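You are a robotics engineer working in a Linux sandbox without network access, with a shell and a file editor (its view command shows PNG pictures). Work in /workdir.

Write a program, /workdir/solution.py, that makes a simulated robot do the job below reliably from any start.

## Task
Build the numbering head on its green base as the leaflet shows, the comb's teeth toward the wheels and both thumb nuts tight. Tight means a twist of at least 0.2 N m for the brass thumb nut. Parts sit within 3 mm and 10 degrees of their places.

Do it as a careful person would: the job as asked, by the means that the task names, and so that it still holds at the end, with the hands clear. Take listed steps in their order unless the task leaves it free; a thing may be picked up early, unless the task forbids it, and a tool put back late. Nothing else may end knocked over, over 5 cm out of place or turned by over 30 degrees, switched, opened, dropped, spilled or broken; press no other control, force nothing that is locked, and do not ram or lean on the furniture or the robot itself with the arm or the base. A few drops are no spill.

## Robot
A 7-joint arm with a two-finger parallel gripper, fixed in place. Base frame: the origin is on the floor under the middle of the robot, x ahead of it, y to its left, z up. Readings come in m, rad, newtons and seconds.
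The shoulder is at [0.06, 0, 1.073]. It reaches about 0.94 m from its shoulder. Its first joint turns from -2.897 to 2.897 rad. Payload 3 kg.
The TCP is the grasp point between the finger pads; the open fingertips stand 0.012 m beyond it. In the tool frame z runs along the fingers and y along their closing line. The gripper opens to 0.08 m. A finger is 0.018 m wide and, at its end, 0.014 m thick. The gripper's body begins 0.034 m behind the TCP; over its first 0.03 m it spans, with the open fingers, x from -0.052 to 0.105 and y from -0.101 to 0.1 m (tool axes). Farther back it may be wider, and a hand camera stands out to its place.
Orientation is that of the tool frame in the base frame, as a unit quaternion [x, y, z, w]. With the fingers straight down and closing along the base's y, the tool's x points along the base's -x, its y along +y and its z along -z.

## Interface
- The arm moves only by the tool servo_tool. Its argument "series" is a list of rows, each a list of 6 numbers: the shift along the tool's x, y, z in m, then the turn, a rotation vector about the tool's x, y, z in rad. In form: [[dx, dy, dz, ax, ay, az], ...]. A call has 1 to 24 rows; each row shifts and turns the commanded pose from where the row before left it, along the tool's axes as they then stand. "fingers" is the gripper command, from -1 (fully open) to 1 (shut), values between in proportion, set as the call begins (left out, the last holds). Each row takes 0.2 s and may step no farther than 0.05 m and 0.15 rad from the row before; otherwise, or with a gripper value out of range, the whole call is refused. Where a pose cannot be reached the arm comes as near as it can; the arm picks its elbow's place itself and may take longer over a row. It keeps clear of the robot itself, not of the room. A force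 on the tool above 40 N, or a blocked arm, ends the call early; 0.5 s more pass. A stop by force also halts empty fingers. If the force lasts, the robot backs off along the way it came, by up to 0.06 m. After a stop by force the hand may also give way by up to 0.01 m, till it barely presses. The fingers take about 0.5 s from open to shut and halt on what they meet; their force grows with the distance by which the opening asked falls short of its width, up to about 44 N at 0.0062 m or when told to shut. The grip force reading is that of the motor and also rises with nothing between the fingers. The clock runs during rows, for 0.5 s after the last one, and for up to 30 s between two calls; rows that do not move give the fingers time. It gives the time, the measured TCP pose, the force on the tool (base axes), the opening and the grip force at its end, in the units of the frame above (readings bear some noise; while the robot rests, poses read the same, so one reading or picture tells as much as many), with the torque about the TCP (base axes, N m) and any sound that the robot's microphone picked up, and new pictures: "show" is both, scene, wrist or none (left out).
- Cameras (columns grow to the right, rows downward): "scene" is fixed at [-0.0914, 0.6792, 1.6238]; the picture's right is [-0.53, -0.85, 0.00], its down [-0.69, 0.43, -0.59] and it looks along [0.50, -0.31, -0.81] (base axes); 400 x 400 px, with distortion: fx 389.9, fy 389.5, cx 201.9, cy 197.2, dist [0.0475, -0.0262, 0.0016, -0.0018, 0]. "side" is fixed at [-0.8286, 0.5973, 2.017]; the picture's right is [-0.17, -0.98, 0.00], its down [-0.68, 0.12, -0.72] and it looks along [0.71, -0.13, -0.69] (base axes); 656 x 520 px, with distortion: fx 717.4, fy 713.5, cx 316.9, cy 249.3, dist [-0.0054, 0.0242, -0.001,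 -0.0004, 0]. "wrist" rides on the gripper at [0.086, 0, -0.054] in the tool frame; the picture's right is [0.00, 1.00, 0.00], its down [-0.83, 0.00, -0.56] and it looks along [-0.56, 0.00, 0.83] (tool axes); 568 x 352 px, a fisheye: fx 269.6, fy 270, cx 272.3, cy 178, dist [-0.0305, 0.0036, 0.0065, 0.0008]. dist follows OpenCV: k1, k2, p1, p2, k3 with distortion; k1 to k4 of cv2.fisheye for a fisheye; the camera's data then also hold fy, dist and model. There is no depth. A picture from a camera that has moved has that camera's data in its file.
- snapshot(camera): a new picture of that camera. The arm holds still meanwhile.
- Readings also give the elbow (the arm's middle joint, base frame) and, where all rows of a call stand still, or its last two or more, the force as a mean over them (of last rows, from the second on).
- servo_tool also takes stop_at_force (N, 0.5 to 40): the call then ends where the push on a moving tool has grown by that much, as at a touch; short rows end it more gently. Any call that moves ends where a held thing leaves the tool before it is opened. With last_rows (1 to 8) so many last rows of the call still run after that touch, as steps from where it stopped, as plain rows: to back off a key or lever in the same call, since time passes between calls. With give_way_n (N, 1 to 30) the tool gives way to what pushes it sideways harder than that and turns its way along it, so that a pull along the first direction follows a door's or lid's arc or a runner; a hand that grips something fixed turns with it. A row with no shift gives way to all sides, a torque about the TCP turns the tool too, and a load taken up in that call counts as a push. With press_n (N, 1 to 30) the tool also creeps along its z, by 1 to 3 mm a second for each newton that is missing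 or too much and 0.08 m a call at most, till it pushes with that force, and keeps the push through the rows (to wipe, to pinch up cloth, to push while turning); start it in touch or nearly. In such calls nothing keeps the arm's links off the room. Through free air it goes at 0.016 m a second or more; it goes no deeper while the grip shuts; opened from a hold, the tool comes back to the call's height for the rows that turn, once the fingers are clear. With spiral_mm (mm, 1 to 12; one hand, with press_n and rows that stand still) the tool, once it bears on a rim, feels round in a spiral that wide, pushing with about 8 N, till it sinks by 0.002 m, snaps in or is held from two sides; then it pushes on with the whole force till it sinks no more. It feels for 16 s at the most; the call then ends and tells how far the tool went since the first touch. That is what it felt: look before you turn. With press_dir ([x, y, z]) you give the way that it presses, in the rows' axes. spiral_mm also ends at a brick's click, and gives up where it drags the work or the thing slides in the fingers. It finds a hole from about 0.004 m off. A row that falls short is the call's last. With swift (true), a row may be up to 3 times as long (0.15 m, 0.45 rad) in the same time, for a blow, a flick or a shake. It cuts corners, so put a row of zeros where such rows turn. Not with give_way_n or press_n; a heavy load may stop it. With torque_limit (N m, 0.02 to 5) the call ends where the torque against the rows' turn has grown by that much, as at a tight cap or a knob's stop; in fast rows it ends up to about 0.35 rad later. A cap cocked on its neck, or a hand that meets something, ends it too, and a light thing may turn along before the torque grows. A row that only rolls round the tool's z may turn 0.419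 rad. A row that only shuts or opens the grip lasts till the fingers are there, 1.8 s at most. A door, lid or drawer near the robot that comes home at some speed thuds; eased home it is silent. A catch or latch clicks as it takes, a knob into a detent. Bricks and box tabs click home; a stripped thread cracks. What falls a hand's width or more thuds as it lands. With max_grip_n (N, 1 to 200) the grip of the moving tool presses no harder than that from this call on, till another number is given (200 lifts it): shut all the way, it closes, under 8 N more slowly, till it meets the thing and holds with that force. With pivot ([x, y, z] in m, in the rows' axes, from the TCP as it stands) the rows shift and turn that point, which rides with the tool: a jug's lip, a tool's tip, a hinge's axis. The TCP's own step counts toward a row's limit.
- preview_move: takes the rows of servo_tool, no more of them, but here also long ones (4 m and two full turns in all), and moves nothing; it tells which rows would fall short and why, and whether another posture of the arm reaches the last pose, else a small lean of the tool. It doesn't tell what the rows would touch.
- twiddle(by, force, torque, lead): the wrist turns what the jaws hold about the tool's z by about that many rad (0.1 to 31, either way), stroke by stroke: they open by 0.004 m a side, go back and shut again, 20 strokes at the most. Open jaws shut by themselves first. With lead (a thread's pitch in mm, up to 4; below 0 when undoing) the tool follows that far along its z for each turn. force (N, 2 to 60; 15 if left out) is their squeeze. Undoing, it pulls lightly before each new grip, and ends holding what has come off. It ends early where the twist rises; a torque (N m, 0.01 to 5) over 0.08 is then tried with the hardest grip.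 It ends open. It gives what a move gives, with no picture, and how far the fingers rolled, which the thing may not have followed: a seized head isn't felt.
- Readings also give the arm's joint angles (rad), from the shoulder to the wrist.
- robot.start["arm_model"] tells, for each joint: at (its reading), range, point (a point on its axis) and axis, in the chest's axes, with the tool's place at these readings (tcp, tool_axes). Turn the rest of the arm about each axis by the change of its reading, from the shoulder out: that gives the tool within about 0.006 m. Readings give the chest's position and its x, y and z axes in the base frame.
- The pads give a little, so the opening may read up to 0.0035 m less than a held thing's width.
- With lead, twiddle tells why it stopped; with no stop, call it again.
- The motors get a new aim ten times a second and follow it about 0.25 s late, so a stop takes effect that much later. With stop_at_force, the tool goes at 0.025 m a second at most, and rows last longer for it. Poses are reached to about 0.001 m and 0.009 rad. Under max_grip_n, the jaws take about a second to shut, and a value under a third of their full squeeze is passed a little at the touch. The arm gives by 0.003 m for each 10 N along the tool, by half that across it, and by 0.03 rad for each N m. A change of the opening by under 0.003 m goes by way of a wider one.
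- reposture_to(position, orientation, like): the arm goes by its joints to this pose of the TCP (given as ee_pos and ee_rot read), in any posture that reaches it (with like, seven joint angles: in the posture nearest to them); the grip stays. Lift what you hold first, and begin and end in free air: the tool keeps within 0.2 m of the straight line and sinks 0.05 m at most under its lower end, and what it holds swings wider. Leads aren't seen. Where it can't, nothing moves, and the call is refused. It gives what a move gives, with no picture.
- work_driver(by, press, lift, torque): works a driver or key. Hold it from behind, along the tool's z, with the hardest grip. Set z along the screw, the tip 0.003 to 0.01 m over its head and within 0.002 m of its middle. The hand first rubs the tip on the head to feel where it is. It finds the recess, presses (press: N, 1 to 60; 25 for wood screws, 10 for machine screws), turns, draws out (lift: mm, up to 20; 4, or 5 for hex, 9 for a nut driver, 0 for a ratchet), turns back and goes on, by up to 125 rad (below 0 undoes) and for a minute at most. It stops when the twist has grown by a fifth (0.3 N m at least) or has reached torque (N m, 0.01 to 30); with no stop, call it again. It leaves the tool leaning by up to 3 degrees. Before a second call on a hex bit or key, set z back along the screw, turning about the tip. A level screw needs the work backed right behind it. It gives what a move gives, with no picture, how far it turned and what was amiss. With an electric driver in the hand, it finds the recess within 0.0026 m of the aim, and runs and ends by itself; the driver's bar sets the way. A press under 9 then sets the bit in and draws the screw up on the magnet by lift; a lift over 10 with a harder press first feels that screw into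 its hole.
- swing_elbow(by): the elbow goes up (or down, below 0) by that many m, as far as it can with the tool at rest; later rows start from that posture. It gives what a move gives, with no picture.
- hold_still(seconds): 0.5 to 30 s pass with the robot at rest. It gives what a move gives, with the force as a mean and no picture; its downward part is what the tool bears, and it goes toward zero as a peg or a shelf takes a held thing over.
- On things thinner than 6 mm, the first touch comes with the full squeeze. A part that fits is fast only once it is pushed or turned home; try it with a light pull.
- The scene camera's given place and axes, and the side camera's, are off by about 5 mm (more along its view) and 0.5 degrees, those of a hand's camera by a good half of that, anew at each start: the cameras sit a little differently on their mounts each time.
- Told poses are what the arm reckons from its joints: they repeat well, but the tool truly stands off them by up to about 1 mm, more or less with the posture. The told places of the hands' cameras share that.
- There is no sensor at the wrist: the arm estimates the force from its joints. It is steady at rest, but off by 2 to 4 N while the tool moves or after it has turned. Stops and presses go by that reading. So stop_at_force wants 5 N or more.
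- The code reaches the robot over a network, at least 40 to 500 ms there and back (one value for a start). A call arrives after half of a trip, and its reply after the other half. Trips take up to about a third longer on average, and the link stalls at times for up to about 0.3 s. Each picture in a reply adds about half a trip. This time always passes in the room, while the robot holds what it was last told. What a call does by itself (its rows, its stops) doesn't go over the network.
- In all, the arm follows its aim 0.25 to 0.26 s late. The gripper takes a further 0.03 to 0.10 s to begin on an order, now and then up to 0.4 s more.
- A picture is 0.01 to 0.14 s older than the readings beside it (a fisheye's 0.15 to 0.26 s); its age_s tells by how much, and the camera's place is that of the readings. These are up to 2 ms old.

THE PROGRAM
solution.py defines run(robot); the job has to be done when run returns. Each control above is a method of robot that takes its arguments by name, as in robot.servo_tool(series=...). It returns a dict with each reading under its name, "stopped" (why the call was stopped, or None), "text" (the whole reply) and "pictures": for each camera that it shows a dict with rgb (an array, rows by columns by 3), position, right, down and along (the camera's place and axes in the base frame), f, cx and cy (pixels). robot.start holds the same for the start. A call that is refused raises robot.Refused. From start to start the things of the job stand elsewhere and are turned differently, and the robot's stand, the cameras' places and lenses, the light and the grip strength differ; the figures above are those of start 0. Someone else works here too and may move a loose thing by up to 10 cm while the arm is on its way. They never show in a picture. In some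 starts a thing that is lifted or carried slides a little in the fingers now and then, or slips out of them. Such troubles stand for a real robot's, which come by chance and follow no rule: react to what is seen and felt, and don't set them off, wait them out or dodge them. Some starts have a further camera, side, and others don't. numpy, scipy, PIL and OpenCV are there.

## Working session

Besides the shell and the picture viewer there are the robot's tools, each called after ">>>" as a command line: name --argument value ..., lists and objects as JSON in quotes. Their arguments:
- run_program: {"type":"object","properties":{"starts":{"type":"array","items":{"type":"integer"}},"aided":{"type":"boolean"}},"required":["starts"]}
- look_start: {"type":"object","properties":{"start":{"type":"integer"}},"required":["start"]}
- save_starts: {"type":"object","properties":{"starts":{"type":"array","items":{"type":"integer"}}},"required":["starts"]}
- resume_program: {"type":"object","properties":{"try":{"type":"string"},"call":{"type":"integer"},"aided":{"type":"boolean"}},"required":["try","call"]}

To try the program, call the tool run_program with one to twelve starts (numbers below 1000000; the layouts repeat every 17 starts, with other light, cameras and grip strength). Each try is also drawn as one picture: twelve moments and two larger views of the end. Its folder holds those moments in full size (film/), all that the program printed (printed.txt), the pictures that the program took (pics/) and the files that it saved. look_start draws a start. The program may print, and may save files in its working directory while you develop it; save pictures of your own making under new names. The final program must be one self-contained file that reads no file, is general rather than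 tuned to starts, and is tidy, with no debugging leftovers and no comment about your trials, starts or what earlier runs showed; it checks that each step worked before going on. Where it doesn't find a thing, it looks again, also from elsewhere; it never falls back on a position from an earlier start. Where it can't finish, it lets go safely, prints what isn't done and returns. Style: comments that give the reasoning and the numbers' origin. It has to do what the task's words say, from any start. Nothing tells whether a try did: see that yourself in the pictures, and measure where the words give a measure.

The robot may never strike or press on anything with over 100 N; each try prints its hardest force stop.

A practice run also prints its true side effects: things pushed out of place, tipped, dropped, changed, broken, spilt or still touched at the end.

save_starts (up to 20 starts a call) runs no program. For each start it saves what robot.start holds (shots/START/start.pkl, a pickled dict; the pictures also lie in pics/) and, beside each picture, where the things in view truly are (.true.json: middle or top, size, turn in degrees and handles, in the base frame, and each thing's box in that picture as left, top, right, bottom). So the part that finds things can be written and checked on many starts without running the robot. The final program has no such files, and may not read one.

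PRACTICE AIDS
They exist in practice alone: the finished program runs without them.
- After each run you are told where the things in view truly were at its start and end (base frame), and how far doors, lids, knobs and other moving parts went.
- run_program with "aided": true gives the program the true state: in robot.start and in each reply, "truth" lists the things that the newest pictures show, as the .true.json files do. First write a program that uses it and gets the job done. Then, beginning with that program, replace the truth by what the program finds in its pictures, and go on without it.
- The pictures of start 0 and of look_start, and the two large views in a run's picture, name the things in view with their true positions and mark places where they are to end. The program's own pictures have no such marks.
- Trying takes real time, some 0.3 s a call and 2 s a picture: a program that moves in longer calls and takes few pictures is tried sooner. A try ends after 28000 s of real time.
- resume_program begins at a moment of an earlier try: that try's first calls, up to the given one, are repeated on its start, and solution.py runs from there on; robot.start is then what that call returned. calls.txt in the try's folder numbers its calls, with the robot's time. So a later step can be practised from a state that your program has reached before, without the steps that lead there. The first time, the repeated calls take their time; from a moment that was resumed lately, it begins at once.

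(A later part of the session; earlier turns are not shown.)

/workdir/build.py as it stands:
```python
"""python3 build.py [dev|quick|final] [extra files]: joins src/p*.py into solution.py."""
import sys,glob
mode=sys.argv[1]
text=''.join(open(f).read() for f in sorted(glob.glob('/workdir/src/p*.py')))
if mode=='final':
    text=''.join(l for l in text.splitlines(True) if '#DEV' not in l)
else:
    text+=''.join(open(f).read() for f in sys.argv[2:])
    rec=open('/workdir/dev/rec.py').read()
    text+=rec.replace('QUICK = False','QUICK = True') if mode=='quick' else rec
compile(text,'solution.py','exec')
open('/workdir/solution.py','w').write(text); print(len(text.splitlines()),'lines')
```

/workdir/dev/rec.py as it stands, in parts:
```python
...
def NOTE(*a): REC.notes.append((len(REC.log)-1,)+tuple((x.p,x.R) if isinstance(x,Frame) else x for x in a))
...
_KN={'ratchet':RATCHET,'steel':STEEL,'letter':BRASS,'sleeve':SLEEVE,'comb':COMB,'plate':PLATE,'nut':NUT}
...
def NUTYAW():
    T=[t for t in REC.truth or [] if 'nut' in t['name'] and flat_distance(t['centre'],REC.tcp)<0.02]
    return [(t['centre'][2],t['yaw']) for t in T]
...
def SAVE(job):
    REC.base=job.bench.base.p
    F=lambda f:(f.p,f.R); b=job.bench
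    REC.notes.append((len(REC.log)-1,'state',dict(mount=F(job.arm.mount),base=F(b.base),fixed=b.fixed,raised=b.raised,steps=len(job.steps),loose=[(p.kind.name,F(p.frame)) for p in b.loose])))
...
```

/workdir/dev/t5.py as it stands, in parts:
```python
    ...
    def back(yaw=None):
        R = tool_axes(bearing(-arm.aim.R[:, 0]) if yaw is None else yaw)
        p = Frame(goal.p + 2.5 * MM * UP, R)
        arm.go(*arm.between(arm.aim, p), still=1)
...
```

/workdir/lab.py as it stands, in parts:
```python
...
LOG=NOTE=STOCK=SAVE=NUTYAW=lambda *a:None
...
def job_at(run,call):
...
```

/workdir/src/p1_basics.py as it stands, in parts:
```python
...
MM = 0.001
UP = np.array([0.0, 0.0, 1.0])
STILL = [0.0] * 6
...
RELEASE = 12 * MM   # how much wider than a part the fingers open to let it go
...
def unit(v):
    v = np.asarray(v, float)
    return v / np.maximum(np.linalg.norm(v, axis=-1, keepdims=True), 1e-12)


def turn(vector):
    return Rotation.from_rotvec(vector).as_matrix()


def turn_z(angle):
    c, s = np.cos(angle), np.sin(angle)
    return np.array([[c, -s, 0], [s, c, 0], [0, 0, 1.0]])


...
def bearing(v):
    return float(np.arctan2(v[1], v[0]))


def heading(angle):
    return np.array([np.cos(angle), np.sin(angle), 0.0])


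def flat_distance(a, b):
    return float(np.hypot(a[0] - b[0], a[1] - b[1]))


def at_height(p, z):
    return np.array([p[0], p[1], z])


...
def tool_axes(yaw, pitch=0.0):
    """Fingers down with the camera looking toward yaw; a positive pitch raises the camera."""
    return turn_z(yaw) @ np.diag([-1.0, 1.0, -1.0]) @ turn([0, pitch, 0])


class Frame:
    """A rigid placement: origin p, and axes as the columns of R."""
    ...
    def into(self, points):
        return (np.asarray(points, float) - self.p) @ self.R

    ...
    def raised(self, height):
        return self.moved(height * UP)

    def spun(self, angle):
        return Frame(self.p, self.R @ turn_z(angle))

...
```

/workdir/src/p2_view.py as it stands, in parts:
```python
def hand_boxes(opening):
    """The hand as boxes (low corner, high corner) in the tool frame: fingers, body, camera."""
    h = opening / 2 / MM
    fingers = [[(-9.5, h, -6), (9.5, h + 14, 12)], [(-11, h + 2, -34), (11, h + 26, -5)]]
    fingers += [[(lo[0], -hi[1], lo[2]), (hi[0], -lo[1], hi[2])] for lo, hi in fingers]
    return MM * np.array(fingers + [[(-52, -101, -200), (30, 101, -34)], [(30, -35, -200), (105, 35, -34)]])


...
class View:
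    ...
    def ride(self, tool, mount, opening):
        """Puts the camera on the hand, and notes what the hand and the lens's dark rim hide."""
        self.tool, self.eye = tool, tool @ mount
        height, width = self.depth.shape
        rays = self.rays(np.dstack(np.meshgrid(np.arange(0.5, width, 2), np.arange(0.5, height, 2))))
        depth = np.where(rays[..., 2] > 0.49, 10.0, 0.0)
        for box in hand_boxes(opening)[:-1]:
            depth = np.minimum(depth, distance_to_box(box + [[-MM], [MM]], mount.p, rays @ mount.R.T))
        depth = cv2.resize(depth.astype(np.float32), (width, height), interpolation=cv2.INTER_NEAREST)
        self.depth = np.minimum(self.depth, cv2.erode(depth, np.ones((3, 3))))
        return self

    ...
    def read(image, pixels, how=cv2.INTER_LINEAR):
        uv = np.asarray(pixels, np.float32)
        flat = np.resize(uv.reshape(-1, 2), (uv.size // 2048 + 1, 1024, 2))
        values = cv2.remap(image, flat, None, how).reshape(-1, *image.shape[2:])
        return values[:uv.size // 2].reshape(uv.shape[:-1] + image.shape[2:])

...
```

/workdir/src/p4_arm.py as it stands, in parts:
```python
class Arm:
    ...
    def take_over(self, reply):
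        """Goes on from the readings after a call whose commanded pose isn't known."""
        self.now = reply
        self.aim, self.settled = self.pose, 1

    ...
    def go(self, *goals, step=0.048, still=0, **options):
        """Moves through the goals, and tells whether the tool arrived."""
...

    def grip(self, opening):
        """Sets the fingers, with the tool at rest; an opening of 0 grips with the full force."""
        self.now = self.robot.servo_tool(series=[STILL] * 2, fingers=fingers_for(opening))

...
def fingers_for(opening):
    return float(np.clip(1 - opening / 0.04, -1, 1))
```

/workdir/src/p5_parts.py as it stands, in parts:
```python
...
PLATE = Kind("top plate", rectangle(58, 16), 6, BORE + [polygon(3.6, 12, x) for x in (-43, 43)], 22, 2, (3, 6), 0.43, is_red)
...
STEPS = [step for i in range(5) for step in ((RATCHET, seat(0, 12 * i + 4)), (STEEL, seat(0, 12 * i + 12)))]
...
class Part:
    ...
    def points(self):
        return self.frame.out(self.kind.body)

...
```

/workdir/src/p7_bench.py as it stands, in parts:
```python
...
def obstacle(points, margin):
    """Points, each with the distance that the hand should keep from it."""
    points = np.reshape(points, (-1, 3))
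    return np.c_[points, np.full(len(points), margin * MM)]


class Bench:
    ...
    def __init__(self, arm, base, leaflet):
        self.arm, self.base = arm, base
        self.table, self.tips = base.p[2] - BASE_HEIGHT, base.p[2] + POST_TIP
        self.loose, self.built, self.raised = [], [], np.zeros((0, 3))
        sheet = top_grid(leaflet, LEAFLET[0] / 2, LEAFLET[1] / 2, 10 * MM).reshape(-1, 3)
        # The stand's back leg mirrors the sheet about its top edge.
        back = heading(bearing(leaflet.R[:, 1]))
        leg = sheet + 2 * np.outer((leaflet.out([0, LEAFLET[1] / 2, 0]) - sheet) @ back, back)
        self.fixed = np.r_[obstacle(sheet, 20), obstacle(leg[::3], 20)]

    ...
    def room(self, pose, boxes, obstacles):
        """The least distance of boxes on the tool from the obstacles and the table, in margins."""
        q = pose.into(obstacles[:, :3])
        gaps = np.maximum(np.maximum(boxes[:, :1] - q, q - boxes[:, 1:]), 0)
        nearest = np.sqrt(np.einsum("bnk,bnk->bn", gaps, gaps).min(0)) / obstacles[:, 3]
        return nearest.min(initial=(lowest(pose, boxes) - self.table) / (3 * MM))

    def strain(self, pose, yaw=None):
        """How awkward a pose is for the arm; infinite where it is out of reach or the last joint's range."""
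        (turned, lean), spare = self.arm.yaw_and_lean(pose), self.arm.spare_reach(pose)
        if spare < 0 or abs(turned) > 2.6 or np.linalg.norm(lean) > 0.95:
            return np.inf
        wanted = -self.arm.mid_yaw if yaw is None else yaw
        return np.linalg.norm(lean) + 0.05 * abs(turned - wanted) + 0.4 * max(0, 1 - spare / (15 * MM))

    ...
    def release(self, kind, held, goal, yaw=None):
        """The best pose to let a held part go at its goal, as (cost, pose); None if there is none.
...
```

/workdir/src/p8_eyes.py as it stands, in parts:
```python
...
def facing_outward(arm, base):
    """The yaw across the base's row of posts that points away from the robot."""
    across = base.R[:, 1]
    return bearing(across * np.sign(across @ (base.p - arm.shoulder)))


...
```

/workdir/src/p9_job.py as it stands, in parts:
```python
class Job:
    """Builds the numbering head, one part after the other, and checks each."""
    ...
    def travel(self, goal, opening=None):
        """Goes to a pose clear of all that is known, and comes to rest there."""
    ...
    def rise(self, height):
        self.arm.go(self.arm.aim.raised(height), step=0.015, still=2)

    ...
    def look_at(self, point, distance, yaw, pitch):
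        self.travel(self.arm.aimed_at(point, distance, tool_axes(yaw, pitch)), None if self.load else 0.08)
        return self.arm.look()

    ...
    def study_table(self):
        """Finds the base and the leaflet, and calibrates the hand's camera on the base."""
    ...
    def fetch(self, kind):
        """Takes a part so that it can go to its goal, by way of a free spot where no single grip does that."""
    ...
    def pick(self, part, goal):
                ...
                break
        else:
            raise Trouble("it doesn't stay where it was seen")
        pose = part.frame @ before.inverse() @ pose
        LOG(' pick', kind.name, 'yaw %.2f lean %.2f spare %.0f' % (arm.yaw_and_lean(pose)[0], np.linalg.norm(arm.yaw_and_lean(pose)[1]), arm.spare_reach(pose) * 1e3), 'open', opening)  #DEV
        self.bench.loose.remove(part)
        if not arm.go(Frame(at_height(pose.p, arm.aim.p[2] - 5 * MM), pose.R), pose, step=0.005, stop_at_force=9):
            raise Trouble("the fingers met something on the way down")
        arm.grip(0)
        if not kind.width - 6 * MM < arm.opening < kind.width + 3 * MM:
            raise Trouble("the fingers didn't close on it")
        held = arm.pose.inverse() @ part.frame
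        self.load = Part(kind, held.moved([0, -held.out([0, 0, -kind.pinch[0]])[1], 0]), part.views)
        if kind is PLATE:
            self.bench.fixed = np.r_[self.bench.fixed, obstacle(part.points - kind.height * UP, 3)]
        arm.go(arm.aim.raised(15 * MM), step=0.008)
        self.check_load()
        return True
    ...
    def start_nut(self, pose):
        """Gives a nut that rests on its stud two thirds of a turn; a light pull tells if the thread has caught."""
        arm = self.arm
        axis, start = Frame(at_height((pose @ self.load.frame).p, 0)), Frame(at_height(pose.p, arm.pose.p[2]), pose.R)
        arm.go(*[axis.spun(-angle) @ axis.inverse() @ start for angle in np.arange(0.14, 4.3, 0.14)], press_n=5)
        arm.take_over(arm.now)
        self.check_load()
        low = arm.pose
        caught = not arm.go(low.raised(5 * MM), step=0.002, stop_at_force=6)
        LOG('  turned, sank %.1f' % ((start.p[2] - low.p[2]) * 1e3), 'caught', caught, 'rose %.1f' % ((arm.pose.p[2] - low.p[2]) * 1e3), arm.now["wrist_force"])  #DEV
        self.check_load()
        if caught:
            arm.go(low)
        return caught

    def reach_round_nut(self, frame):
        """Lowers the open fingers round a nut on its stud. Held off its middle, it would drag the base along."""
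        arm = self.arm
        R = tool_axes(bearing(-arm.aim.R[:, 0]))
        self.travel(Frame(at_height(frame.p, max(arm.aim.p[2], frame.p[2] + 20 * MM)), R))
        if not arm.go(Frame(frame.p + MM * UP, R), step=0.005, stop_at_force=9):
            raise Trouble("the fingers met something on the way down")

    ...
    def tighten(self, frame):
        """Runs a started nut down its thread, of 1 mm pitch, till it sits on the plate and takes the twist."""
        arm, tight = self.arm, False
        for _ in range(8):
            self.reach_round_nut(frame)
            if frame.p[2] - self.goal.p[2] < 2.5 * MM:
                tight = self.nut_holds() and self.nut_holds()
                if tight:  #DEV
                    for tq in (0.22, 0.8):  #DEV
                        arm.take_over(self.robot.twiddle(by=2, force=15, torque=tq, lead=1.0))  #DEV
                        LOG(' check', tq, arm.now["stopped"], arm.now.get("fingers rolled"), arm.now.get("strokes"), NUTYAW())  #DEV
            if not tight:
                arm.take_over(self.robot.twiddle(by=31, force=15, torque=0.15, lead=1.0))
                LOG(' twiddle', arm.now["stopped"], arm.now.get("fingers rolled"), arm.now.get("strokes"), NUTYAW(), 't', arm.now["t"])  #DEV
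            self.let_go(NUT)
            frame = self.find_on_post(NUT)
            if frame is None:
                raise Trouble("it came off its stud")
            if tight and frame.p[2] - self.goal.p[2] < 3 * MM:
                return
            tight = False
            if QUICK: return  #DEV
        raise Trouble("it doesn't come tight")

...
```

```bash
cd /workdir && grep -v -e found -e stock runs/016_start102/dev.txt | sed 's/stopped in row [0-9]*: the force on the tool changed by as much as was asked; the commanded pose now lies on the row.s line, as far along as the tool got/touch/' | grep -v 'short touch' | cut -c1-260
```

```text
base 0.18775121867656708 [0.44 0.39 0.77]
calibrated [436.83 394.57 769.27] [ 84.79   1.21 -54.79] [0.73 0.74 0.68 0.67 0.76 0.73 0.78 0.75 0.75]
leaflet [-0.04 -0.24  0.1 ] [-0.7 -0.5  0.5]
lean 0 0 model 12.0 touch 13.3 False joints [ 1.23  0.95  0.06  1.46 -0.06  0.73 -1.54] elbow [0.1592, 0.2891, 1.1889] [ 0.07 -0.09  0.13]
lean 0.5 0 model 15.1 touch 16.2 False joints [ 1.54  1.01 -0.23  1.38 -0.4   0.87 -1.16] elbow [0.0879, 0.31, 1.172] [-0.01  0.05  0.09]
lean 0.65 0 model 15.3 touch 16.1 False joints [ 1.6   1.06 -0.28  1.32 -0.49  0.96 -1.07] elbow [0.0718, 0.3151, 1.157] [0.15 0.28 0.2 ]
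lean 0.8 0 model 15.2 touch 15.7 False joints [ 1.66  1.11 -0.32  1.27 -0.57  1.05 -1.  ] elbow [0.0591, 0.3191, 1.1421] [ 0.01 -0.03  0.22]
lean 0.95 0 model 22.5 touch 16.9 False joints [ 1.7   1.19 -0.35  1.19 -0.65  1.16 -0.94] elbow [0.0471, 0.3231, 1.1201] [ 0.03  0.13 -0.05]
lean 1.1 0 model 30.9 touch 27.0 False joints [ 1.74  1.24 -0.38  1.12 -0.72  1.28 -0.92] elbow [0.0359, 0.3239, 1.1021] [ 0.    0.02 -0.11]
lean 1.25 0 model 38.6 touch 36.1 False joints [ 1.77  1.31 -0.41  1.03 -0.77  1.4  -0.91] elbow [0.0291, 0.3251, 1.0799] [0.08 0.05 0.05]
lean 0 0 model 12.0 touch 13.2 False joints [ 1.16  0.96  0.13  1.45 -0.16  0.74 -1.48] elbow [0.171, 0.285, 1.1879] [0.03 0.14 0.06]
lean 0 0 model 12.0 touch 13.1 False joints [ 1.37  0.95 -0.12  1.46  0.15  0.74 -0.08] elbow [0.13, 0.2971, 1.189] [-0.09  0.06  0.09]
lean 0 0 model 12.0 touch 13.2 False joints [ 1.57  1.   -0.37  1.44  0.44  0.79  1.34] elbow [0.0911, 0.3079, 1.178] [-0.07  0.23  0.2 ]
   short stopped in row 4: the force on the tool passed its limit at 40 N (the readings are from after the stop); the commanded pose is now the measured one [-13.02  -0.81 -44.08  -0.14   5.52  -2.82] [-0.3, -0.3, 0.4] [1.74, 1.058, -0.527, 1.438, 0.234, 0.78,
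lean -0.3 0 model 14.3 touch 15.2 False joints [ 1.74  1.06 -0.53  1.44  0.23  0.78  1.57] elbow [0.0488, 0.3132, 1.166] [ 0.04 -0.05 -0.09]
lean -0.45 0 model 15.1 touch 15.9 False joints [ 1.81  1.11 -0.6   1.4   0.13  0.81  1.7 ] elbow [0.0301, 0.316, 1.152] [-0.05  0.01  0.1 ]
lean -0.6 0 model 31.2 touch 16.1 False joints [ 1.88  1.17 -0.67  1.37  0.03  0.87  1.8 ] elbow [0.0131, 0.3171, 1.137] [ 0.01  0.11 -0.05]
lean -0.75 0 model 46.7 touch 29.7 False joints [ 1.93  1.21 -0.72  1.33 -0.06  0.95  1.88] elbow [-0.0, 0.317, 1.1272] [-0.03  0.18  0.1 ]
lean -0.9 0 model 61.1 touch 45.0 False joints [ 1.97  1.26 -0.78  1.28 -0.14  1.04  1.94] elbow [-0.012, 0.3159, 1.115] [-0.06  0.05 -0.05]
lean -1.05 0 model 74.2 touch 61.3 False joints [ 2.01  1.3  -0.82  1.24 -0.22  1.13  2.  ] elbow [-0.022, 0.3151, 1.102] [ 0.04  0.07 -0.08]
lean -1.2 0 model 85.5 touch 77.0 False joints [ 2.04  1.35 -0.86  1.19 -0.29  1.22  2.03] elbow [-0.028, 0.314, 1.088] [-0.06  0.05 -0.12]
lean -0.5 0 model 20.5 touch 16.0 False joints [ 1.79  1.1  -0.56  1.4   0.    0.83  1.78] elbow [0.0349, 0.315, 1.1542] [0.04 0.05 0.14]
lean 0 0 model 12.0 touch 13.3 False joints [ 1.47  0.97 -0.24  1.45  0.3   0.76  1.41] elbow [0.1108, 0.303, 1.185] [-0.1  -0.09 -0.08]
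lean 0 0 model 12.0 touch 13.6 False joints [ 1.25  0.95  0.03  1.45 -0.04  0.74  0.02] elbow [0.155, 0.29, 1.1892] [ 0.05  0.02 -0.05]
lean 0 0.3 model 18.6 touch 19.8 False joints [ 1.44  0.96 -0.14  1.44 -0.26  0.79  0.27] elbow [0.1131, 0.3011, 1.187] [-0.14  0.    0.01]
lean 0 0.5 model 22.0 touch 23.4 False joints [ 1.55  1.   -0.24  1.39 -0.39  0.88  0.41] elbow [0.0869, 0.309, 1.176] [-0.09  0.29  0.15]
   short stopped in row 5: the force on the tool passed its limit at 40 N (the readings are from after the stop); the commanded pose is now the measured one [  0.75 -25.38 -30.75  -3.01  -5.36   1.85] [-0.2, 0.8, 0.1] [1.637, 1.035, -0.311, 1.349, -0.51, 0.981
lean 0 0.7 model 39.1 touch 33.9 False joints [ 1.64  1.03 -0.31  1.35 -0.51  0.98  0.52] elbow [0.0639, 0.3129, 1.167] [-0.13  0.08  0.13]
lean 0 0 model 12.0 touch 13.2 False joints [ 1.21  0.95  0.07  1.45 -0.09  0.74  0.05] elbow [0.1619, 0.2879, 1.1889] [-0.07  0.01  0.19]
lean 0 -0.3 model 18.6 touch 19.8 False joints [ 1.01  0.98  0.27  1.44  0.11  0.78 -0.18] elbow [0.205, 0.271, 1.1841] [ 0.04 -0.07  0.  ]
lean 0 -0.5 model 22.0 touch 23.5 False joints [ 0.88  1.03  0.39  1.4   0.22  0.85 -0.33] elbow [0.233, 0.2591, 1.1699] [ 0.01 -0.08  0.14]
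lean 0 -0.7 model 39.1 touch 34.0 False joints [ 0.79  1.08  0.48  1.36  0.32  0.94 -0.42] elbow [0.2538, 0.2479, 1.158] [0.07 0.07 0.03]
END t 189.0 cpu 9
```

View /workdir/runs/016_start102/film.png

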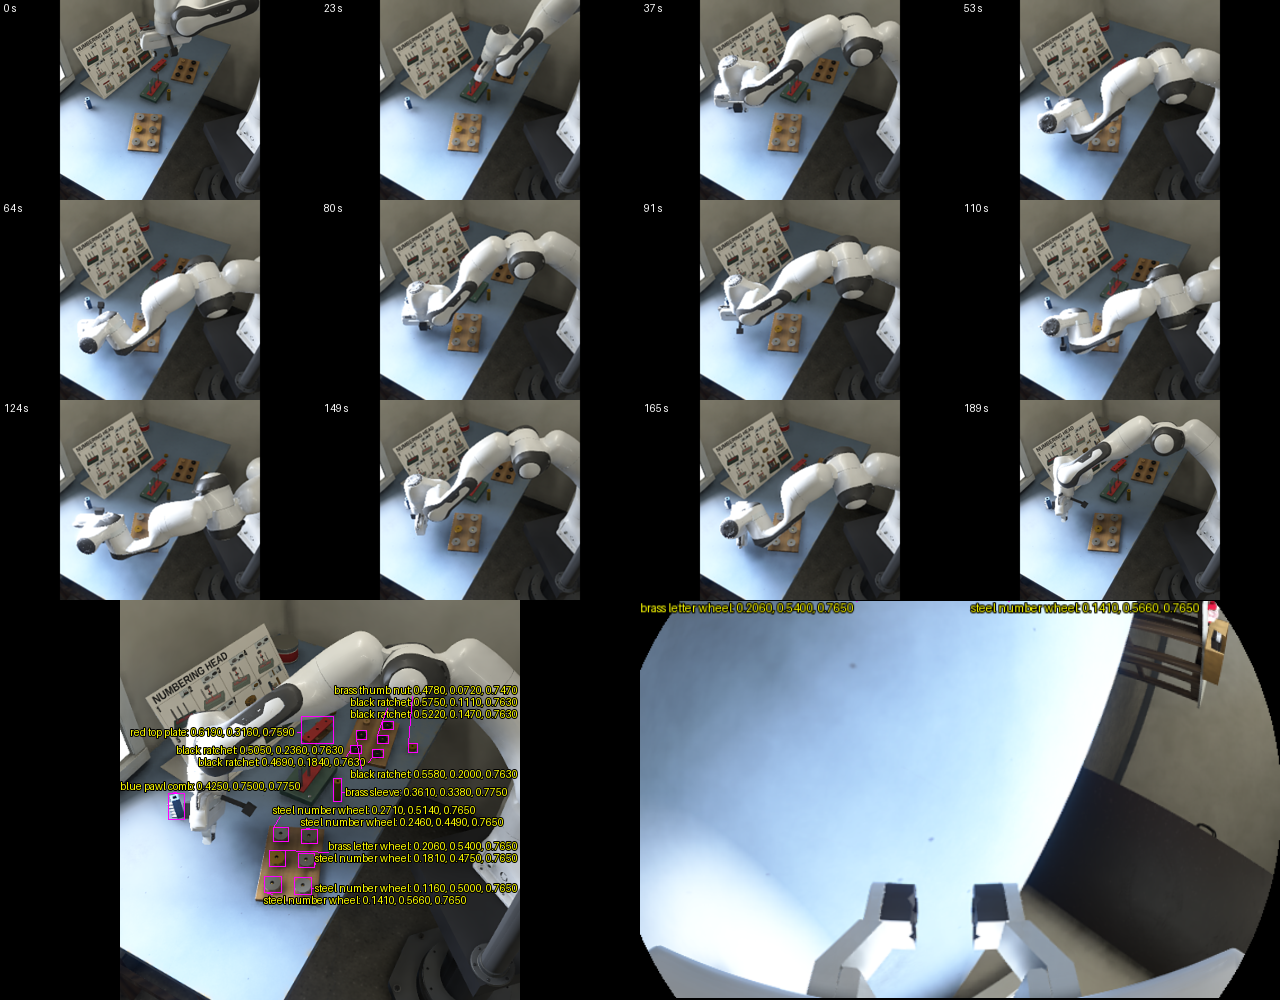

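```bash
cd /workdir && python3 - <<'E'
def sub(f,a,b):
    s=open(f).read(); assert s.count(a)>=1,(f,a); open(f,'w').write(s.replace(a,b))
f='src/p2_view.py'
sub(f,'''    """The hand as boxes (low corner, high corner) in the tool frame: fingers, body, camera."""''',
'''    """The hand as boxes (low corner, high corner) in the tool frame: fingers, body, camera.

    The spans are the maker's; touching a table at a slant shows that the outer corners are set back."""''')
sub(f,'''    return MM * np.array(fingers + [[(-52, -101, -200), (30, 101, -34)], [(30, -35, -200), (105, 35, -34)]])''',
'''    body = [[(-43, -91, -200), (30, 91, -34)], [(-52, -101, -200), (30, 101, -42)]]
    camera = [[(30, -35, -200), (78, 35, -34)], [(30, -35, -200), (106, 35, -48)]]
    return MM * np.array(fingers + body + camera)''')
sub(f,'hand_boxes(opening)[:-1]','hand_boxes(opening)[:-2]')
f='src/p7_bench.py'
sub(f,'obstacle(sheet, 20), obstacle(leg[::3], 20)]','obstacle(sheet, 12), obstacle(leg[::3], 20)]')
sub(f,'abs(turned) > 2.6 or np.linalg.norm(lean) > 0.95:','abs(turned) > 2.6 - 0.5 * np.linalg.norm(lean) or np.linalg.norm(lean) > 1.1:')
f='src/p9_job.py'
sub(f,'''        caught = not arm.go(low.raised(5 * MM), step=0.002, stop_at_force=6)
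''','''        arm.go(low.raised(8 * MM), step=0.002, stop_at_force=6)
        caught = arm.pose.p[2] - low.p[2] < 2 * MM
''')
sub(f,'''        R = tool_axes(bearing(-arm.aim.R[:, 0]))
        self.travel(Frame(at_height(frame.p, max''','''        # From this yaw the last joint has room for a half turn.
        R = tool_axes(bearing(frame.p - arm.shoulder) + arm.mid_yaw + 0.4)
        self.travel(Frame(at_height(frame.p, max''')
sub(f,'''                if tight:  #DEV
                    for tq in (0.22, 0.8):  #DEV
                        arm.take_over(self.robot.twiddle(by=2, force=15, torque=tq, lead=1.0))  #DEV
                        LOG(' check', tq, arm.now["stopped"], arm.now.get("fingers rolled"), arm.now.get("strokes"), NUTYAW())  #DEV
''','')
sub(f,'''        arm.grip(0)
        for _ in range(6):''','''        arm.grip(0, force=28)
        for _ in range(6):''')
f='src/p4_arm.py'
sub(f,'''    def grip(self, opening):
        """Sets the fingers, with the tool at rest; an opening of 0 grips with the full force."""
        self.now = self.robot.servo_tool(series=[STILL] * 2, fingers=fingers_for(opening))''',
'''    def grip(self, opening, force=200):
        """Sets the fingers, with the tool at rest; an opening of 0 grips with that force, or all they have."""
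        self.now = self.robot.servo_tool(series=[STILL] * (2 if force == 200 else 6), fingers=fingers_for(opening), max_grip_n=force)''')
E
cat > dev/t8.py <<'E'


def run(robot):
    job = Job(robot); job.study_table(); arm, b = job.arm, job.bench
    rng = np.random.default_rng(int(b.base.p[0] * 1e6))
    order = [11, 12, 13, 14, 0, 1, 10, 2, 3, 15, 4]
    out = facing_outward(arm, b.base)
    for i in order:
        job.steps = STEPS[i:]; kind = job.steps[0][0]
        LOG('STEP', kind.name, 'call', len(REC.log) - 1); SAVE(job)
        try:
            job.fetch(kind)
            load = job.load; origin = (arm.pose @ load.frame).p
            rel = b.release(kind, load.frame, job.goal)[1]
            goal = rel.raised(b.tips + 14 * MM - rel.out(load.points)[:, 2].min())
            boxes = np.r_[hand_boxes(arm.opening), [[load.points.min(0), load.points.max(0)]]]
            path = [arm.aim] + b.path(arm.aim, goal, boxes)
            s = np.r_[0, np.cumsum([np.linalg.norm(p.p - q.p) + 1e-6 for p, q in zip(path, path[1:])])]
            at = rng.uniform(0, s[-1]); k = np.searchsorted(s, at); w = (at - s[k - 1]) / (s[k] - s[k - 1])
            here = Frame(path[k - 1].p * (1 - w) + path[k].p * w, path[k].R if k > 1 else path[0].R)
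            arm.go(*path[1:k], here)
            if kind.tall:
                arm.go(Frame(here.p + 0.01 * UP, turn(0.25 * heading(rng.uniform(0, 7))) @ here.R))
            LOG('drop at', b.base.into((arm.pose @ load.frame).p) * 1e3, 'share %.2f' % (at / s[-1]))
            fell = arm.pose.p
            arm.grip(kind.width + RELEASE); job.load = None; job.rise(0.04)
        except Trouble as t:
            LOG('TROUBLE', t); fell = arm.pose.p; origin = fell
            arm.grip(0.06); job.load = None; job.rise(0.04)
        first_call = len(REC.log); known = list(REC.known); seen = []
        for y in (-0.22, 0.03, 0.28):
            job.look_at(Frame(at_height(b.base.p, b.table), turn_z(out)).out([0, y, 0]), 0.36, out, 0.35); seen += REC.truth or []
        new = [t for t in seen if _KN[[n for n in _KN if n in t['name']][0]] is kind
               and not any(k['name'] == t['name'] and np.linalg.norm(np.subtract(t['centre'], k['centre'])) < 0.003 for k in known)]
        if not new:
            LOG('nothing new'); NOTE('drop', kind.name, None, first_call, origin, fell); continue
        t = min(new, key=lambda t: flat_distance(t['centre'], fell)); c = np.array(t['centre'])
        for d in (-1.3, 0, 1.3):
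            job.look_at(c + rng.normal(0, 0.005, 3), 0.2, bearing(c - arm.shoulder) + d, 0.15)
        LOG('landed', b.base.into(c) * 1e3, 'tilt', t['tilt'], 'moved %.0f' % (flat_distance(c, fell) * 1e3))
        NOTE('drop', kind.name, t, first_call, origin, fell)
E
python3 build.py dev dev/t8.py; cat > e19.py <<'E'
exec(open('/workdir/lab.py').read())
job,log,notes=job_at('015_start102',178); b=job.bench
n=(len(b.fixed)-42*16*0)
part=[p for p in b.loose if p.kind is PLATE][0]
sheetpts=b.fixed[:1260].copy(); sheetpts[:,3]=MM
for side in (0,np.pi):
    closing=part.frame.spun(side).R[:,1]; across=unit(np.cross(UP,closing)); R=np.c_[across,closing,np.cross(across,closing)]
    for less in (0,.002,.004):
        pose=Frame(part.frame.out([0,0,less-.003])-.006*R[:,2],R); print(side,less,b.room(pose,hand_boxes(.042),sheetpts))
for r in ('006_start0','008_start0'):
    try:
        log=pickle.load(open(f'runs/{r}/log.pkl','rb')); log=log[0] if isinstance(log,tuple) else log
        print(r,max(c[2].get('grip_force',0) for c in log))
    except Exception as e: print(e)
E
python3 e19.py
```

```text
1446 lines
0 0 4.2671085688935255
0 0.002 4.933775235560193
0 0.004 5.60044190222686
3.141592653589793 0 4.2671085688935255
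3.141592653589793 0.002 4.933775235560193
3.141592653589793 0.004 5.60044190222686
[Errno 2] No such file or directory: 'runs/006_start0/log.pkl'
[Errno 2] No such file or directory: 'runs/008_start0/log.pkl'
```

>>> run_program --starts '[107,111,115,116,118,119,123,129]' --aided true

```text
start 107: the program ran to its end; ended at 244 s after 150 calls; force stops 0; side effects: ratchet on the floor; picture: runs/017_start107/film.png
truly, at the start (base frame, m): black ratchet middle [0.372, 0.334, 0.763], turned -49.0 degrees; steel number wheel middle [0.022, 0.629, 0.765], turned -22.0 degrees; black ratchet middle [0.414, 0.286, 0.763], turned -36.0 degrees; steel number wheel middle [0.087, 0.603, 0.765], turned 50.0 degrees; black ratchet middle [0.456, 0.238, 0.763], turned -23.0 degrees; steel number wheel middle [0.152, 0.577, 0.765], turned 122.0 degrees; black ratchet middle [0.42, 0.376, 0.763], turned -10.0 degrees; steel number wheel middle [0.048, 0.694, 0.765], turned -166.0 degrees; black ratchet middle [0.462, 0.328, 0.763], turned 3.0 degrees; steel number wheel middle [0.178, 0.642, 0.765], turned -94.0 degrees; brass letter wheel middle [0.113, 0.668, 0.765], turned -22.0 degrees; blue pawl comb middle [0.374, 0.592, 0.775], turned -128.0 degrees; brass sleeve middle [0.305, 0.662, 0.775], turned 134.0 degrees; red top plate middle [0.551, 0.405, 0.759], turned -45.0 degrees; brass thumb nut middle [0.605, 0.241, 0.747], turned 39.0 degrees; brass thumb nut middle [0.646, 0.469, 0.747], turned -171.0 degrees
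truly, at the end (base frame, m): black ratchet middle [0.056, 0.26, 0.002], turned 137.0 degrees; steel number wheel middle [0.022, 0.629, 0.765], turned -22.0 degrees; black ratchet middle [0.414, 0.286, 0.763], turned -27.0 degrees; steel number wheel middle [0.087, 0.603, 0.765], turned 50.0 degrees; black ratchet middle [0.456, 0.238, 0.763], turned -23.0 degrees; steel number wheel middle [0.217, 0.55, 0.744], turned 110.0 degrees; black ratchet middle [0.42, 0.376, 0.763], turned -10.0 degrees; steel number wheel middle [0.048, 0.694, 0.765], turned -166.0 degrees; black ratchet middle [0.462, 0.328, 0.763], turned 3.0 degrees; steel number wheel middle [0.178, 0.642, 0.765], turned -94.0 degrees; brass letter wheel middle [0.113, 0.667, 0.765], turned -22.0 degrees; blue pawl comb middle [0.388, 0.591, 0.775], turned -91.0 degrees; brass sleeve middle [0.361, 0.577, 0.749], turned 16.0 degrees; red top plate middle [0.551, 0.406, 0.759], turned -45.0 degrees; brass thumb nut middle [0.472, 0.364, 0.759], turned 49.0 degrees; brass thumb nut middle [0.646, 0.469, 0.747], turned -171.0 degrees
CRASH Trouble("the arm didn't get to its goal")

start 111: the program ran to its end; ended at 381 s after 223 calls; force stops 0; side effects: none; picture: runs/017_start111/film.png
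truly, at the start (base frame, m): black ratchet middle [0.227, 0.279, 0.763], turned -43.0 degrees; steel number wheel middle [-0.052, 0.585, 0.765], turned -31.0 degrees; black ratchet middle [0.274, 0.235, 0.763], turned -30.0 degrees; steel number wheel middle [0.008, 0.549, 0.765], turned 41.0 degrees; black ratchet middle [0.32, 0.191, 0.763], turned -17.0 degrees; steel number wheel middle [0.068, 0.513, 0.765], turned 113.0 degrees; black ratchet middle [0.271, 0.326, 0.763], turned -4.0 degrees; steel number wheel middle [-0.016, 0.645, 0.765], turned -175.0 degrees; black ratchet middle [0.318, 0.282, 0.763], turned 9.0 degrees; steel number wheel middle [0.104, 0.573, 0.765], turned -103.0 degrees; brass letter wheel middle [0.044, 0.609, 0.765], turned -31.0 degrees; blue pawl comb middle [0.339, 0.567, 0.775], turned 52.0 degrees; brass sleeve middle [0.236, 0.691, 0.775], turned -90.0 degrees; red top plate middle [0.449, 0.441, 0.759], turned -72.0 degrees; brass thumb nut middle [0.587, 0.204, 0.747], turned -144.0 degrees; brass thumb nut middle [0.546, 0.374, 0.747], turned -109.0 degrees
truly, at the end (base frame, m): black ratchet middle [0.228, 0.279, 0.763], turned -44.0 degrees; steel number wheel middle [-0.052, 0.585, 0.765], turned -31.0 degrees; black ratchet middle [0.268, 0.363, 0.754], turned 7.0 degrees; steel number wheel middle [0.073, 0.548, 0.762], turned 36.0 degrees; black ratchet middle [0.318, 0.246, 0.754], turned 160.0 degrees; steel number wheel middle [0.068, 0.525, 0.764], turned 111.0 degrees; black ratchet middle [0.271, 0.326, 0.763], turned -4.0 degrees; steel number wheel middle [-0.016, 0.645, 0.765], turned -175.0 degrees; black ratchet middle [0.318, 0.281, 0.763], turned 9.0 degrees; steel number wheel middle [0.104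, 0.573, 0.765], turned -103.0 degrees; brass letter wheel middle [0.115, 0.575, 0.772], turned -35.0 degrees; blue pawl comb middle [0.338, 0.533, 0.769], turned 44.0 degrees; brass sleeve middle [0.221, 0.687, 0.775], turned -89.0 degrees; red top plate middle [0.449, 0.442, 0.759], turned -70.0 degrees; brass thumb nut middle [0.352, 0.413, 0.747], turned -89.0 degrees; brass thumb nut middle [0.363, 0.441, 0.747], turned -134.0 degrees

start 115: the program ran to its end; ended at 375 s after 234 calls; force stops 0; side effects: pawl comb was dropped, not set down; prefix disc was dropped, not set down; head sleeve was dropped, not set down; head cheek was dropped, not set down; picture: runs/017_start115/film.png
truly, at the start (base frame, m): black ratchet middle [0.414, 0.239, 0.763], turned -33.0 degrees; steel number wheel middle [0.105, 0.704, 0.765], turned -73.0 degrees; black ratchet middle [0.467, 0.204, 0.763], turned -20.0 degrees; steel number wheel middle [0.125, 0.637, 0.765], turned -1.0 degrees; black ratchet middle [0.521, 0.168, 0.763], turned -7.0 degrees; steel number wheel middle [0.146, 0.57, 0.765], turned 71.0 degrees; black ratchet middle [0.449, 0.292, 0.763], turned 6.0 degrees; steel number wheel middle [0.172, 0.725, 0.765], turned 143.0 degrees; black ratchet middle [0.503, 0.257, 0.763], turned 19.0 degrees; steel number wheel middle [0.213, 0.591, 0.765], turned -145.0 degrees; brass letter wheel middle [0.192, 0.658, 0.765], turned -73.0 degrees; blue pawl comb middle [0.393, 0.697, 0.775], turned -22.0 degrees; brass sleeve middle [0.276, 0.534, 0.775], turned 62.0 degrees; red top plate middle [0.58, 0.37, 0.759], turned -84.0 degrees; brass thumb nut middle [0.649, 0.158, 0.747], turned -124.0 degrees; brass thumb nut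 middle [0.402, 0.347, 0.747], turned 69.0 degrees
truly, at the end (base frame, m): black ratchet middle [0.356, 0.435, 0.742], turned -80.0 degrees; steel number wheel middle [0.105, 0.704, 0.765], turned -73.0 degrees; black ratchet middle [0.417, 0.328, 0.742], turned 180.0 degrees; steel number wheel middle [0.125, 0.637, 0.765], turned -1.0 degrees; black ratchet middle [0.521, 0.168, 0.763], turned -7.0 degrees; steel number wheel middle [0.146, 0.57, 0.765], turned 74.0 degrees; black ratchet middle [0.426, 0.393, 0.742], turned 34.0 degrees; steel number wheel middle [0.172, 0.725, 0.765], turned 143.0 degrees; black ratchet middle [0.503, 0.257, 0.763], turned 19.0 degrees; steel number wheel middle [0.369, 0.499, 0.775], turned 148.0 degrees; brass letter wheel middle [0.402, 0.5, 0.774], turned -71.0 degrees; blue pawl comb middle [0.377, 0.645, 0.75], turned 177.0 degrees; brass sleeve middle [0.214, 0.376, 0.749], turned 65.0 degrees; red top plate middle [0.467, 0.49, 0.767], turned -67.0 degrees; brass thumb nut middle [0.607, 0.175, 0.747], turned 126.0 degrees; brass thumb nut middle [0.427, 0.441, 0.772], turned 80.0 degrees

start 116: the program ran to its end; ended at 419 s after 223 calls; force stops 0; side effects: none; picture: runs/017_start116/film.png
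truly, at the start (base frame, m): black ratchet middle [0.397, 0.353, 0.763], turned -39.0 degrees; steel number wheel middle [0.022, 0.679, 0.765], turned -39.0 degrees; black ratchet middle [0.446, 0.313, 0.763], turned -26.0 degrees; steel number wheel middle [0.076, 0.635, 0.765], turned 33.0 degrees; black ratchet middle [0.496, 0.273, 0.763], turned -13.0 degrees; steel number wheel middle [0.131, 0.591, 0.765], turned 105.0 degrees; black ratchet middle [0.437, 0.403, 0.763], turned 0.0 degrees; steel number wheel middle [0.066, 0.733, 0.765], turned 177.0 degrees; black ratchet middle [0.487, 0.363, 0.763], turned 13.0 degrees; steel number wheel middle [0.175, 0.645, 0.765], turned -111.0 degrees; brass letter wheel middle [0.121, 0.689, 0.765], turned -39.0 degrees; blue pawl comb middle [0.276, 0.695, 0.775], turned 56.0 degrees; brass sleeve middle [0.386, 0.718, 0.775], turned -151.0 degrees; red top plate middle [0.546, 0.454, 0.759], turned -42.0 degrees; brass thumb nut middle [0.43, 0.659, 0.747], turned 146.0 degrees; brass thumb nut middle [0.585, 0.262, 0.747], turned 161.0 degrees
truly, at the end (base frame, m): black ratchet middle [0.298, 0.457, 0.742], turned -56.0 degrees; steel number wheel middle [0.022, 0.679, 0.765], turned -39.0 degrees; black ratchet middle [0.437, 0.34, 0.754], turned -11.0 degrees; steel number wheel middle [0.13, 0.633, 0.756], turned 34.0 degrees; black ratchet middle [0.495, 0.272, 0.763], turned -13.0 degrees; steel number wheel middle [0.132, 0.621, 0.763], turned -112.0 degrees; black ratchet middle [0.437, 0.403, 0.763], turned 0.0 degrees; steel number wheel middle [0.066, 0.733, 0.765], turned 177.0 degrees; black ratchet middle [0.487, 0.363, 0.763], turned 13.0 degrees; steel number wheel middle [0.159, 0.672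, 0.764], turned 178.0 degrees; brass letter wheel middle [0.15, 0.678, 0.756], turned -38.0 degrees; blue pawl comb middle [0.341, 0.672, 0.762], turned -9.0 degrees; brass sleeve middle [0.324, 0.715, 0.749], turned -78.0 degrees; red top plate middle [0.42, 0.527, 0.743], turned 46.0 degrees; brass thumb nut middle [0.352, 0.624, 0.771], turned 152.0 degrees; brass thumb nut middle [0.585, 0.262, 0.747], turned 161.0 degrees

start 118: the program ran to its end; ended at 349 s after 192 calls; force stops 0; side effects: none; picture: runs/017_start118/film.png
truly, at the start (base frame, m): black ratchet middle [0.5, 0.148, 0.763], turned -36.0 degrees; steel number wheel middle [0.129, 0.519, 0.765], turned -36.0 degrees; black ratchet middle [0.552, 0.11, 0.763], turned -23.0 degrees; steel number wheel middle [0.186, 0.479, 0.765], turned 36.0 degrees; black ratchet middle [0.603, 0.072, 0.763], turned -10.0 degrees; steel number wheel middle [0.243, 0.438, 0.765], turned 108.0 degrees; black ratchet middle [0.538, 0.2, 0.763], turned 3.0 degrees; steel number wheel middle [0.17, 0.576, 0.765], turned -180.0 degrees; black ratchet middle [0.59, 0.162, 0.763], turned 16.0 degrees; steel number wheel middle [0.284, 0.495, 0.765], turned -108.0 degrees; brass letter wheel middle [0.227, 0.535, 0.765], turned -36.0 degrees; blue pawl comb middle [0.292, 0.734, 0.775], turned 159.0 degrees; brass sleeve middle [0.28, 0.622, 0.775], turned -99.0 degrees; red top plate middle [0.638, 0.298, 0.759], turned -37.0 degrees; brass thumb nut middle [0.367, 0.276, 0.747], turned -60.0 degrees; brass thumb nut middle [0.521, 0.023, 0.747], turned 29.0 degrees
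truly, at the end (base frame, m): black ratchet middle [0.5, 0.149, 0.763], turned -32.0 degrees; steel number wheel middle [0.129, 0.519, 0.765], turned -36.0 degrees; black ratchet middle [0.551, 0.11, 0.763], turned -23.0 degrees; steel number wheel middle [0.249, 0.48, 0.756], turned 33.0 degrees; black ratchet middle [0.603, 0.072, 0.763], turned -10.0 degrees; steel number wheel middle [0.242, 0.469, 0.763], turned -112.0 degrees; black ratchet middle [0.53, 0.265, 0.742], turned 103.0 degrees; steel number wheel middle [0.17, 0.576, 0.765], turned -180.0 degrees; black ratchet middle [0.59, 0.162, 0.763], turned 16.0 degrees; steel number wheel middle [0.284, 0.495, 0.765], turned -108.0 degrees; brass letter wheel middle [0.227, 0.534, 0.765], turned -36.0 degrees; blue pawl comb middle [0.285, 0.838, 0.75], turned 147.0 degrees; brass sleeve middle [0.339, 0.648, 0.749], turned -83.0 degrees; red top plate middle [0.638, 0.298, 0.759], turned -37.0 degrees; brass thumb nut middle [0.366, 0.276, 0.747], turned -61.0 degrees; brass thumb nut middle [0.52, 0.024, 0.747], turned 28.0 degrees

start 119: the program ran to its end; ended at 187 s after 106 calls; force stops 2, the hardest at 70 N; side effects: head nut on the floor; picture: runs/017_start119/film.png
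truly, at the start (base frame, m): black ratchet middle [0.469, 0.184, 0.763], turned -34.0 degrees; steel number wheel middle [0.115, 0.501, 0.765], turned -22.0 degrees; black ratchet middle [0.522, 0.148, 0.763], turned -21.0 degrees; steel number wheel middle [0.18, 0.475, 0.765], turned 50.0 degrees; black ratchet middle [0.575, 0.111, 0.763], turned -8.0 degrees; steel number wheel middle [0.245, 0.449, 0.765], turned 122.0 degrees; black ratchet middle [0.505, 0.236, 0.763], turned 5.0 degrees; steel number wheel middle [0.141, 0.566, 0.765], turned -166.0 degrees; black ratchet middle [0.558, 0.2, 0.763], turned 18.0 degrees; steel number wheel middle [0.271, 0.514, 0.765], turned -94.0 degrees; brass letter wheel middle [0.206, 0.54, 0.765], turned -22.0 degrees; blue pawl comb middle [0.425, 0.75, 0.775], turned 95.0 degrees; brass sleeve middle [0.361, 0.338, 0.775], turned 53.0 degrees; red top plate middle [0.619, 0.317, 0.759], turned -53.0 degrees; brass thumb nut middle [0.478, 0.072, 0.747], turned -31.0 degrees; brass thumb nut middle [0.698, 0.245, 0.747], turned -7.0 degrees
truly, at the end (base frame, m): black ratchet middle [0.469, 0.184, 0.763], turned -34.0 degrees; steel number wheel middle [0.115, 0.501, 0.765], turned -22.0 degrees; black ratchet middle [0.522, 0.148, 0.763], turned -21.0 degrees; steel number wheel middle [0.18, 0.475, 0.765], turned 50.0 degrees; black ratchet middle [0.575, 0.111, 0.763], turned -8.0 degrees; steel number wheel middle [0.245, 0.449, 0.765], turned 122.0 degrees; black ratchet middle [0.505, 0.237, 0.763], turned 5.0 degrees; steel number wheel middle [0.141, 0.566, 0.765], turned -166.0 degrees; black ratchet middle [0.558, 0.2, 0.763], turned 18.0 degrees; steel number wheel middle [0.271, 0.514, 0.765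], turned -94.0 degrees; brass letter wheel middle [0.206, 0.54, 0.765], turned -22.0 degrees; blue pawl comb middle [0.334, 0.718, 0.75], turned 80.0 degrees; brass sleeve middle [0.318, 0.381, 0.749], turned -156.0 degrees; red top plate middle [0.47, 0.426, 0.767], turned 130.0 degrees; brass thumb nut middle [0.829, -0.089, 0.007], turned 58.0 degrees; brass thumb nut middle [0.698, 0.245, 0.747], turned -7.0 degrees
CRASH Trouble("the arm didn't get to its goal")

start 123: the program ran to its end; ended at 414 s after 235 calls; force stops 0; side effects: figure disc was dropped, not set down; pawl comb was dropped, not set down; prefix disc was dropped, not set down; head sleeve was dropped, not set down; picture: runs/017_start123/film.png
truly, at the start (base frame, m): black ratchet middle [0.53, 0.256, 0.763], turned -24.0 degrees; steel number wheel middle [0.278, 0.747, 0.765], turned -73.0 degrees; black ratchet middle [0.589, 0.23, 0.763], turned -11.0 degrees; steel number wheel middle [0.299, 0.681, 0.765], turned -1.0 degrees; black ratchet middle [0.647, 0.205, 0.763], turned 2.0 degrees; steel number wheel middle [0.32, 0.614, 0.765], turned 71.0 degrees; black ratchet middle [0.556, 0.315, 0.763], turned 15.0 degrees; steel number wheel middle [0.345, 0.768, 0.765], turned 143.0 degrees; black ratchet middle [0.614, 0.289, 0.763], turned 28.0 degrees; steel number wheel middle [0.387, 0.635, 0.765], turned -145.0 degrees; brass letter wheel middle [0.366, 0.701, 0.765], turned -73.0 degrees; blue pawl comb middle [0.529, 0.607, 0.775], turned -51.0 degrees; brass sleeve middle [0.159, 0.612, 0.775], turned 44.0 degrees; red top plate middle [0.662, 0.423, 0.759], turned -47.0 degrees; brass thumb nut middle [0.707, 0.465, 0.747], turned 163.0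 degrees; brass thumb nut middle [0.793, 0.431, 0.747], turned 75.0 degrees
truly, at the end (base frame, m): black ratchet middle [0.526, 0.295, 0.754], turned -27.0 degrees; steel number wheel middle [0.278, 0.747, 0.765], turned -73.0 degrees; black ratchet middle [0.52, 0.374, 0.742], turned -28.0 degrees; steel number wheel middle [0.299, 0.681, 0.765], turned -1.0 degrees; black ratchet middle [0.647, 0.205, 0.763], turned 2.0 degrees; steel number wheel middle [0.385, 0.566, 0.744], turned 80.0 degrees; black ratchet middle [0.555, 0.316, 0.763], turned 12.0 degrees; steel number wheel middle [0.344, 0.767, 0.765], turned 143.0 degrees; black ratchet middle [0.614, 0.289, 0.763], turned 28.0 degrees; steel number wheel middle [0.387, 0.635, 0.765], turned -145.0 degrees; brass letter wheel middle [0.38, 0.676, 0.76], turned -70.0 degrees; blue pawl comb middle [0.521, 0.628, 0.756], turned 138.0 degrees; brass sleeve middle [0.302, 0.513, 0.749], turned 60.0 degrees; red top plate middle [0.639, 0.481, 0.746], turned 16.0 degrees; brass thumb nut middle [0.712, 0.466, 0.747], turned 150.0 degrees; brass thumb nut middle [0.372, 0.39, 0.747], turned -68.0 degrees

start 129: the program ran to its end; ended at 251 s after 140 calls; force stops 0; side effects: none; picture: runs/017_start129/film.png
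truly, at the start (base frame, m): black ratchet middle [0.296, 0.221, 0.763], turned -45.0 degrees; steel number wheel middle [0.061, 0.582, 0.765], turned -74.0 degrees; black ratchet middle [0.341, 0.175, 0.763], turned -32.0 degrees; steel number wheel middle [0.081, 0.515, 0.765], turned -2.0 degrees; black ratchet middle [0.385, 0.129, 0.763], turned -19.0 degrees; steel number wheel middle [0.1, 0.448, 0.765], turned 70.0 degrees; black ratchet middle [0.341, 0.265, 0.763], turned -6.0 degrees; steel number wheel middle [0.128, 0.602, 0.765], turned 142.0 degrees; black ratchet middle [0.386, 0.22, 0.763], turned 7.0 degrees; steel number wheel middle [0.167, 0.467, 0.765], turned -146.0 degrees; brass letter wheel middle [0.148, 0.535, 0.765], turned -74.0 degrees; blue pawl comb middle [0.391, 0.67, 0.775], turned -137.0 degrees; brass sleeve middle [0.338, 0.523, 0.775], turned -47.0 degrees; red top plate middle [0.546, 0.324, 0.759], turned -69.0 degrees; brass thumb nut middle [0.611, 0.155, 0.747], turned -98.0 degrees; brass thumb nut middle [0.546, 0.141, 0.747], turned 80.0 degrees
truly, at the end (base frame, m): black ratchet middle [0.35, 0.355, 0.766], turned 13.0 degrees; steel number wheel middle [0.061, 0.582, 0.765], turned -74.0 degrees; black ratchet middle [0.341, 0.175, 0.763], turned -32.0 degrees; steel number wheel middle [0.081, 0.515, 0.765], turned -2.0 degrees; black ratchet middle [0.385, 0.129, 0.763], turned -19.0 degrees; steel number wheel middle [0.119, 0.128, 0.05], turned 132.0 degrees; black ratchet middle [0.341, 0.265, 0.763], turned -6.0 degrees; steel number wheel middle [0.128, 0.602, 0.765], turned 142.0 degrees; black ratchet middle [0.386, 0.22, 0.763], turned 7.0 degrees; steel number wheel middle [0.167, 0.467, 0.765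], turned -146.0 degrees; brass letter wheel middle [0.148, 0.535, 0.765], turned -74.0 degrees; blue pawl comb middle [0.329, 0.508, 0.756], turned -31.0 degrees; brass sleeve middle [0.349, 0.593, 0.749], turned -170.0 degrees; red top plate middle [0.453, 0.356, 0.762], turned -53.0 degrees; brass thumb nut middle [0.611, 0.155, 0.747], turned -98.0 degrees; brass thumb nut middle [0.484, 0.233, 0.747], turned 96.0 degrees
CRASH Trouble("the arm didn't get to its goal")
```

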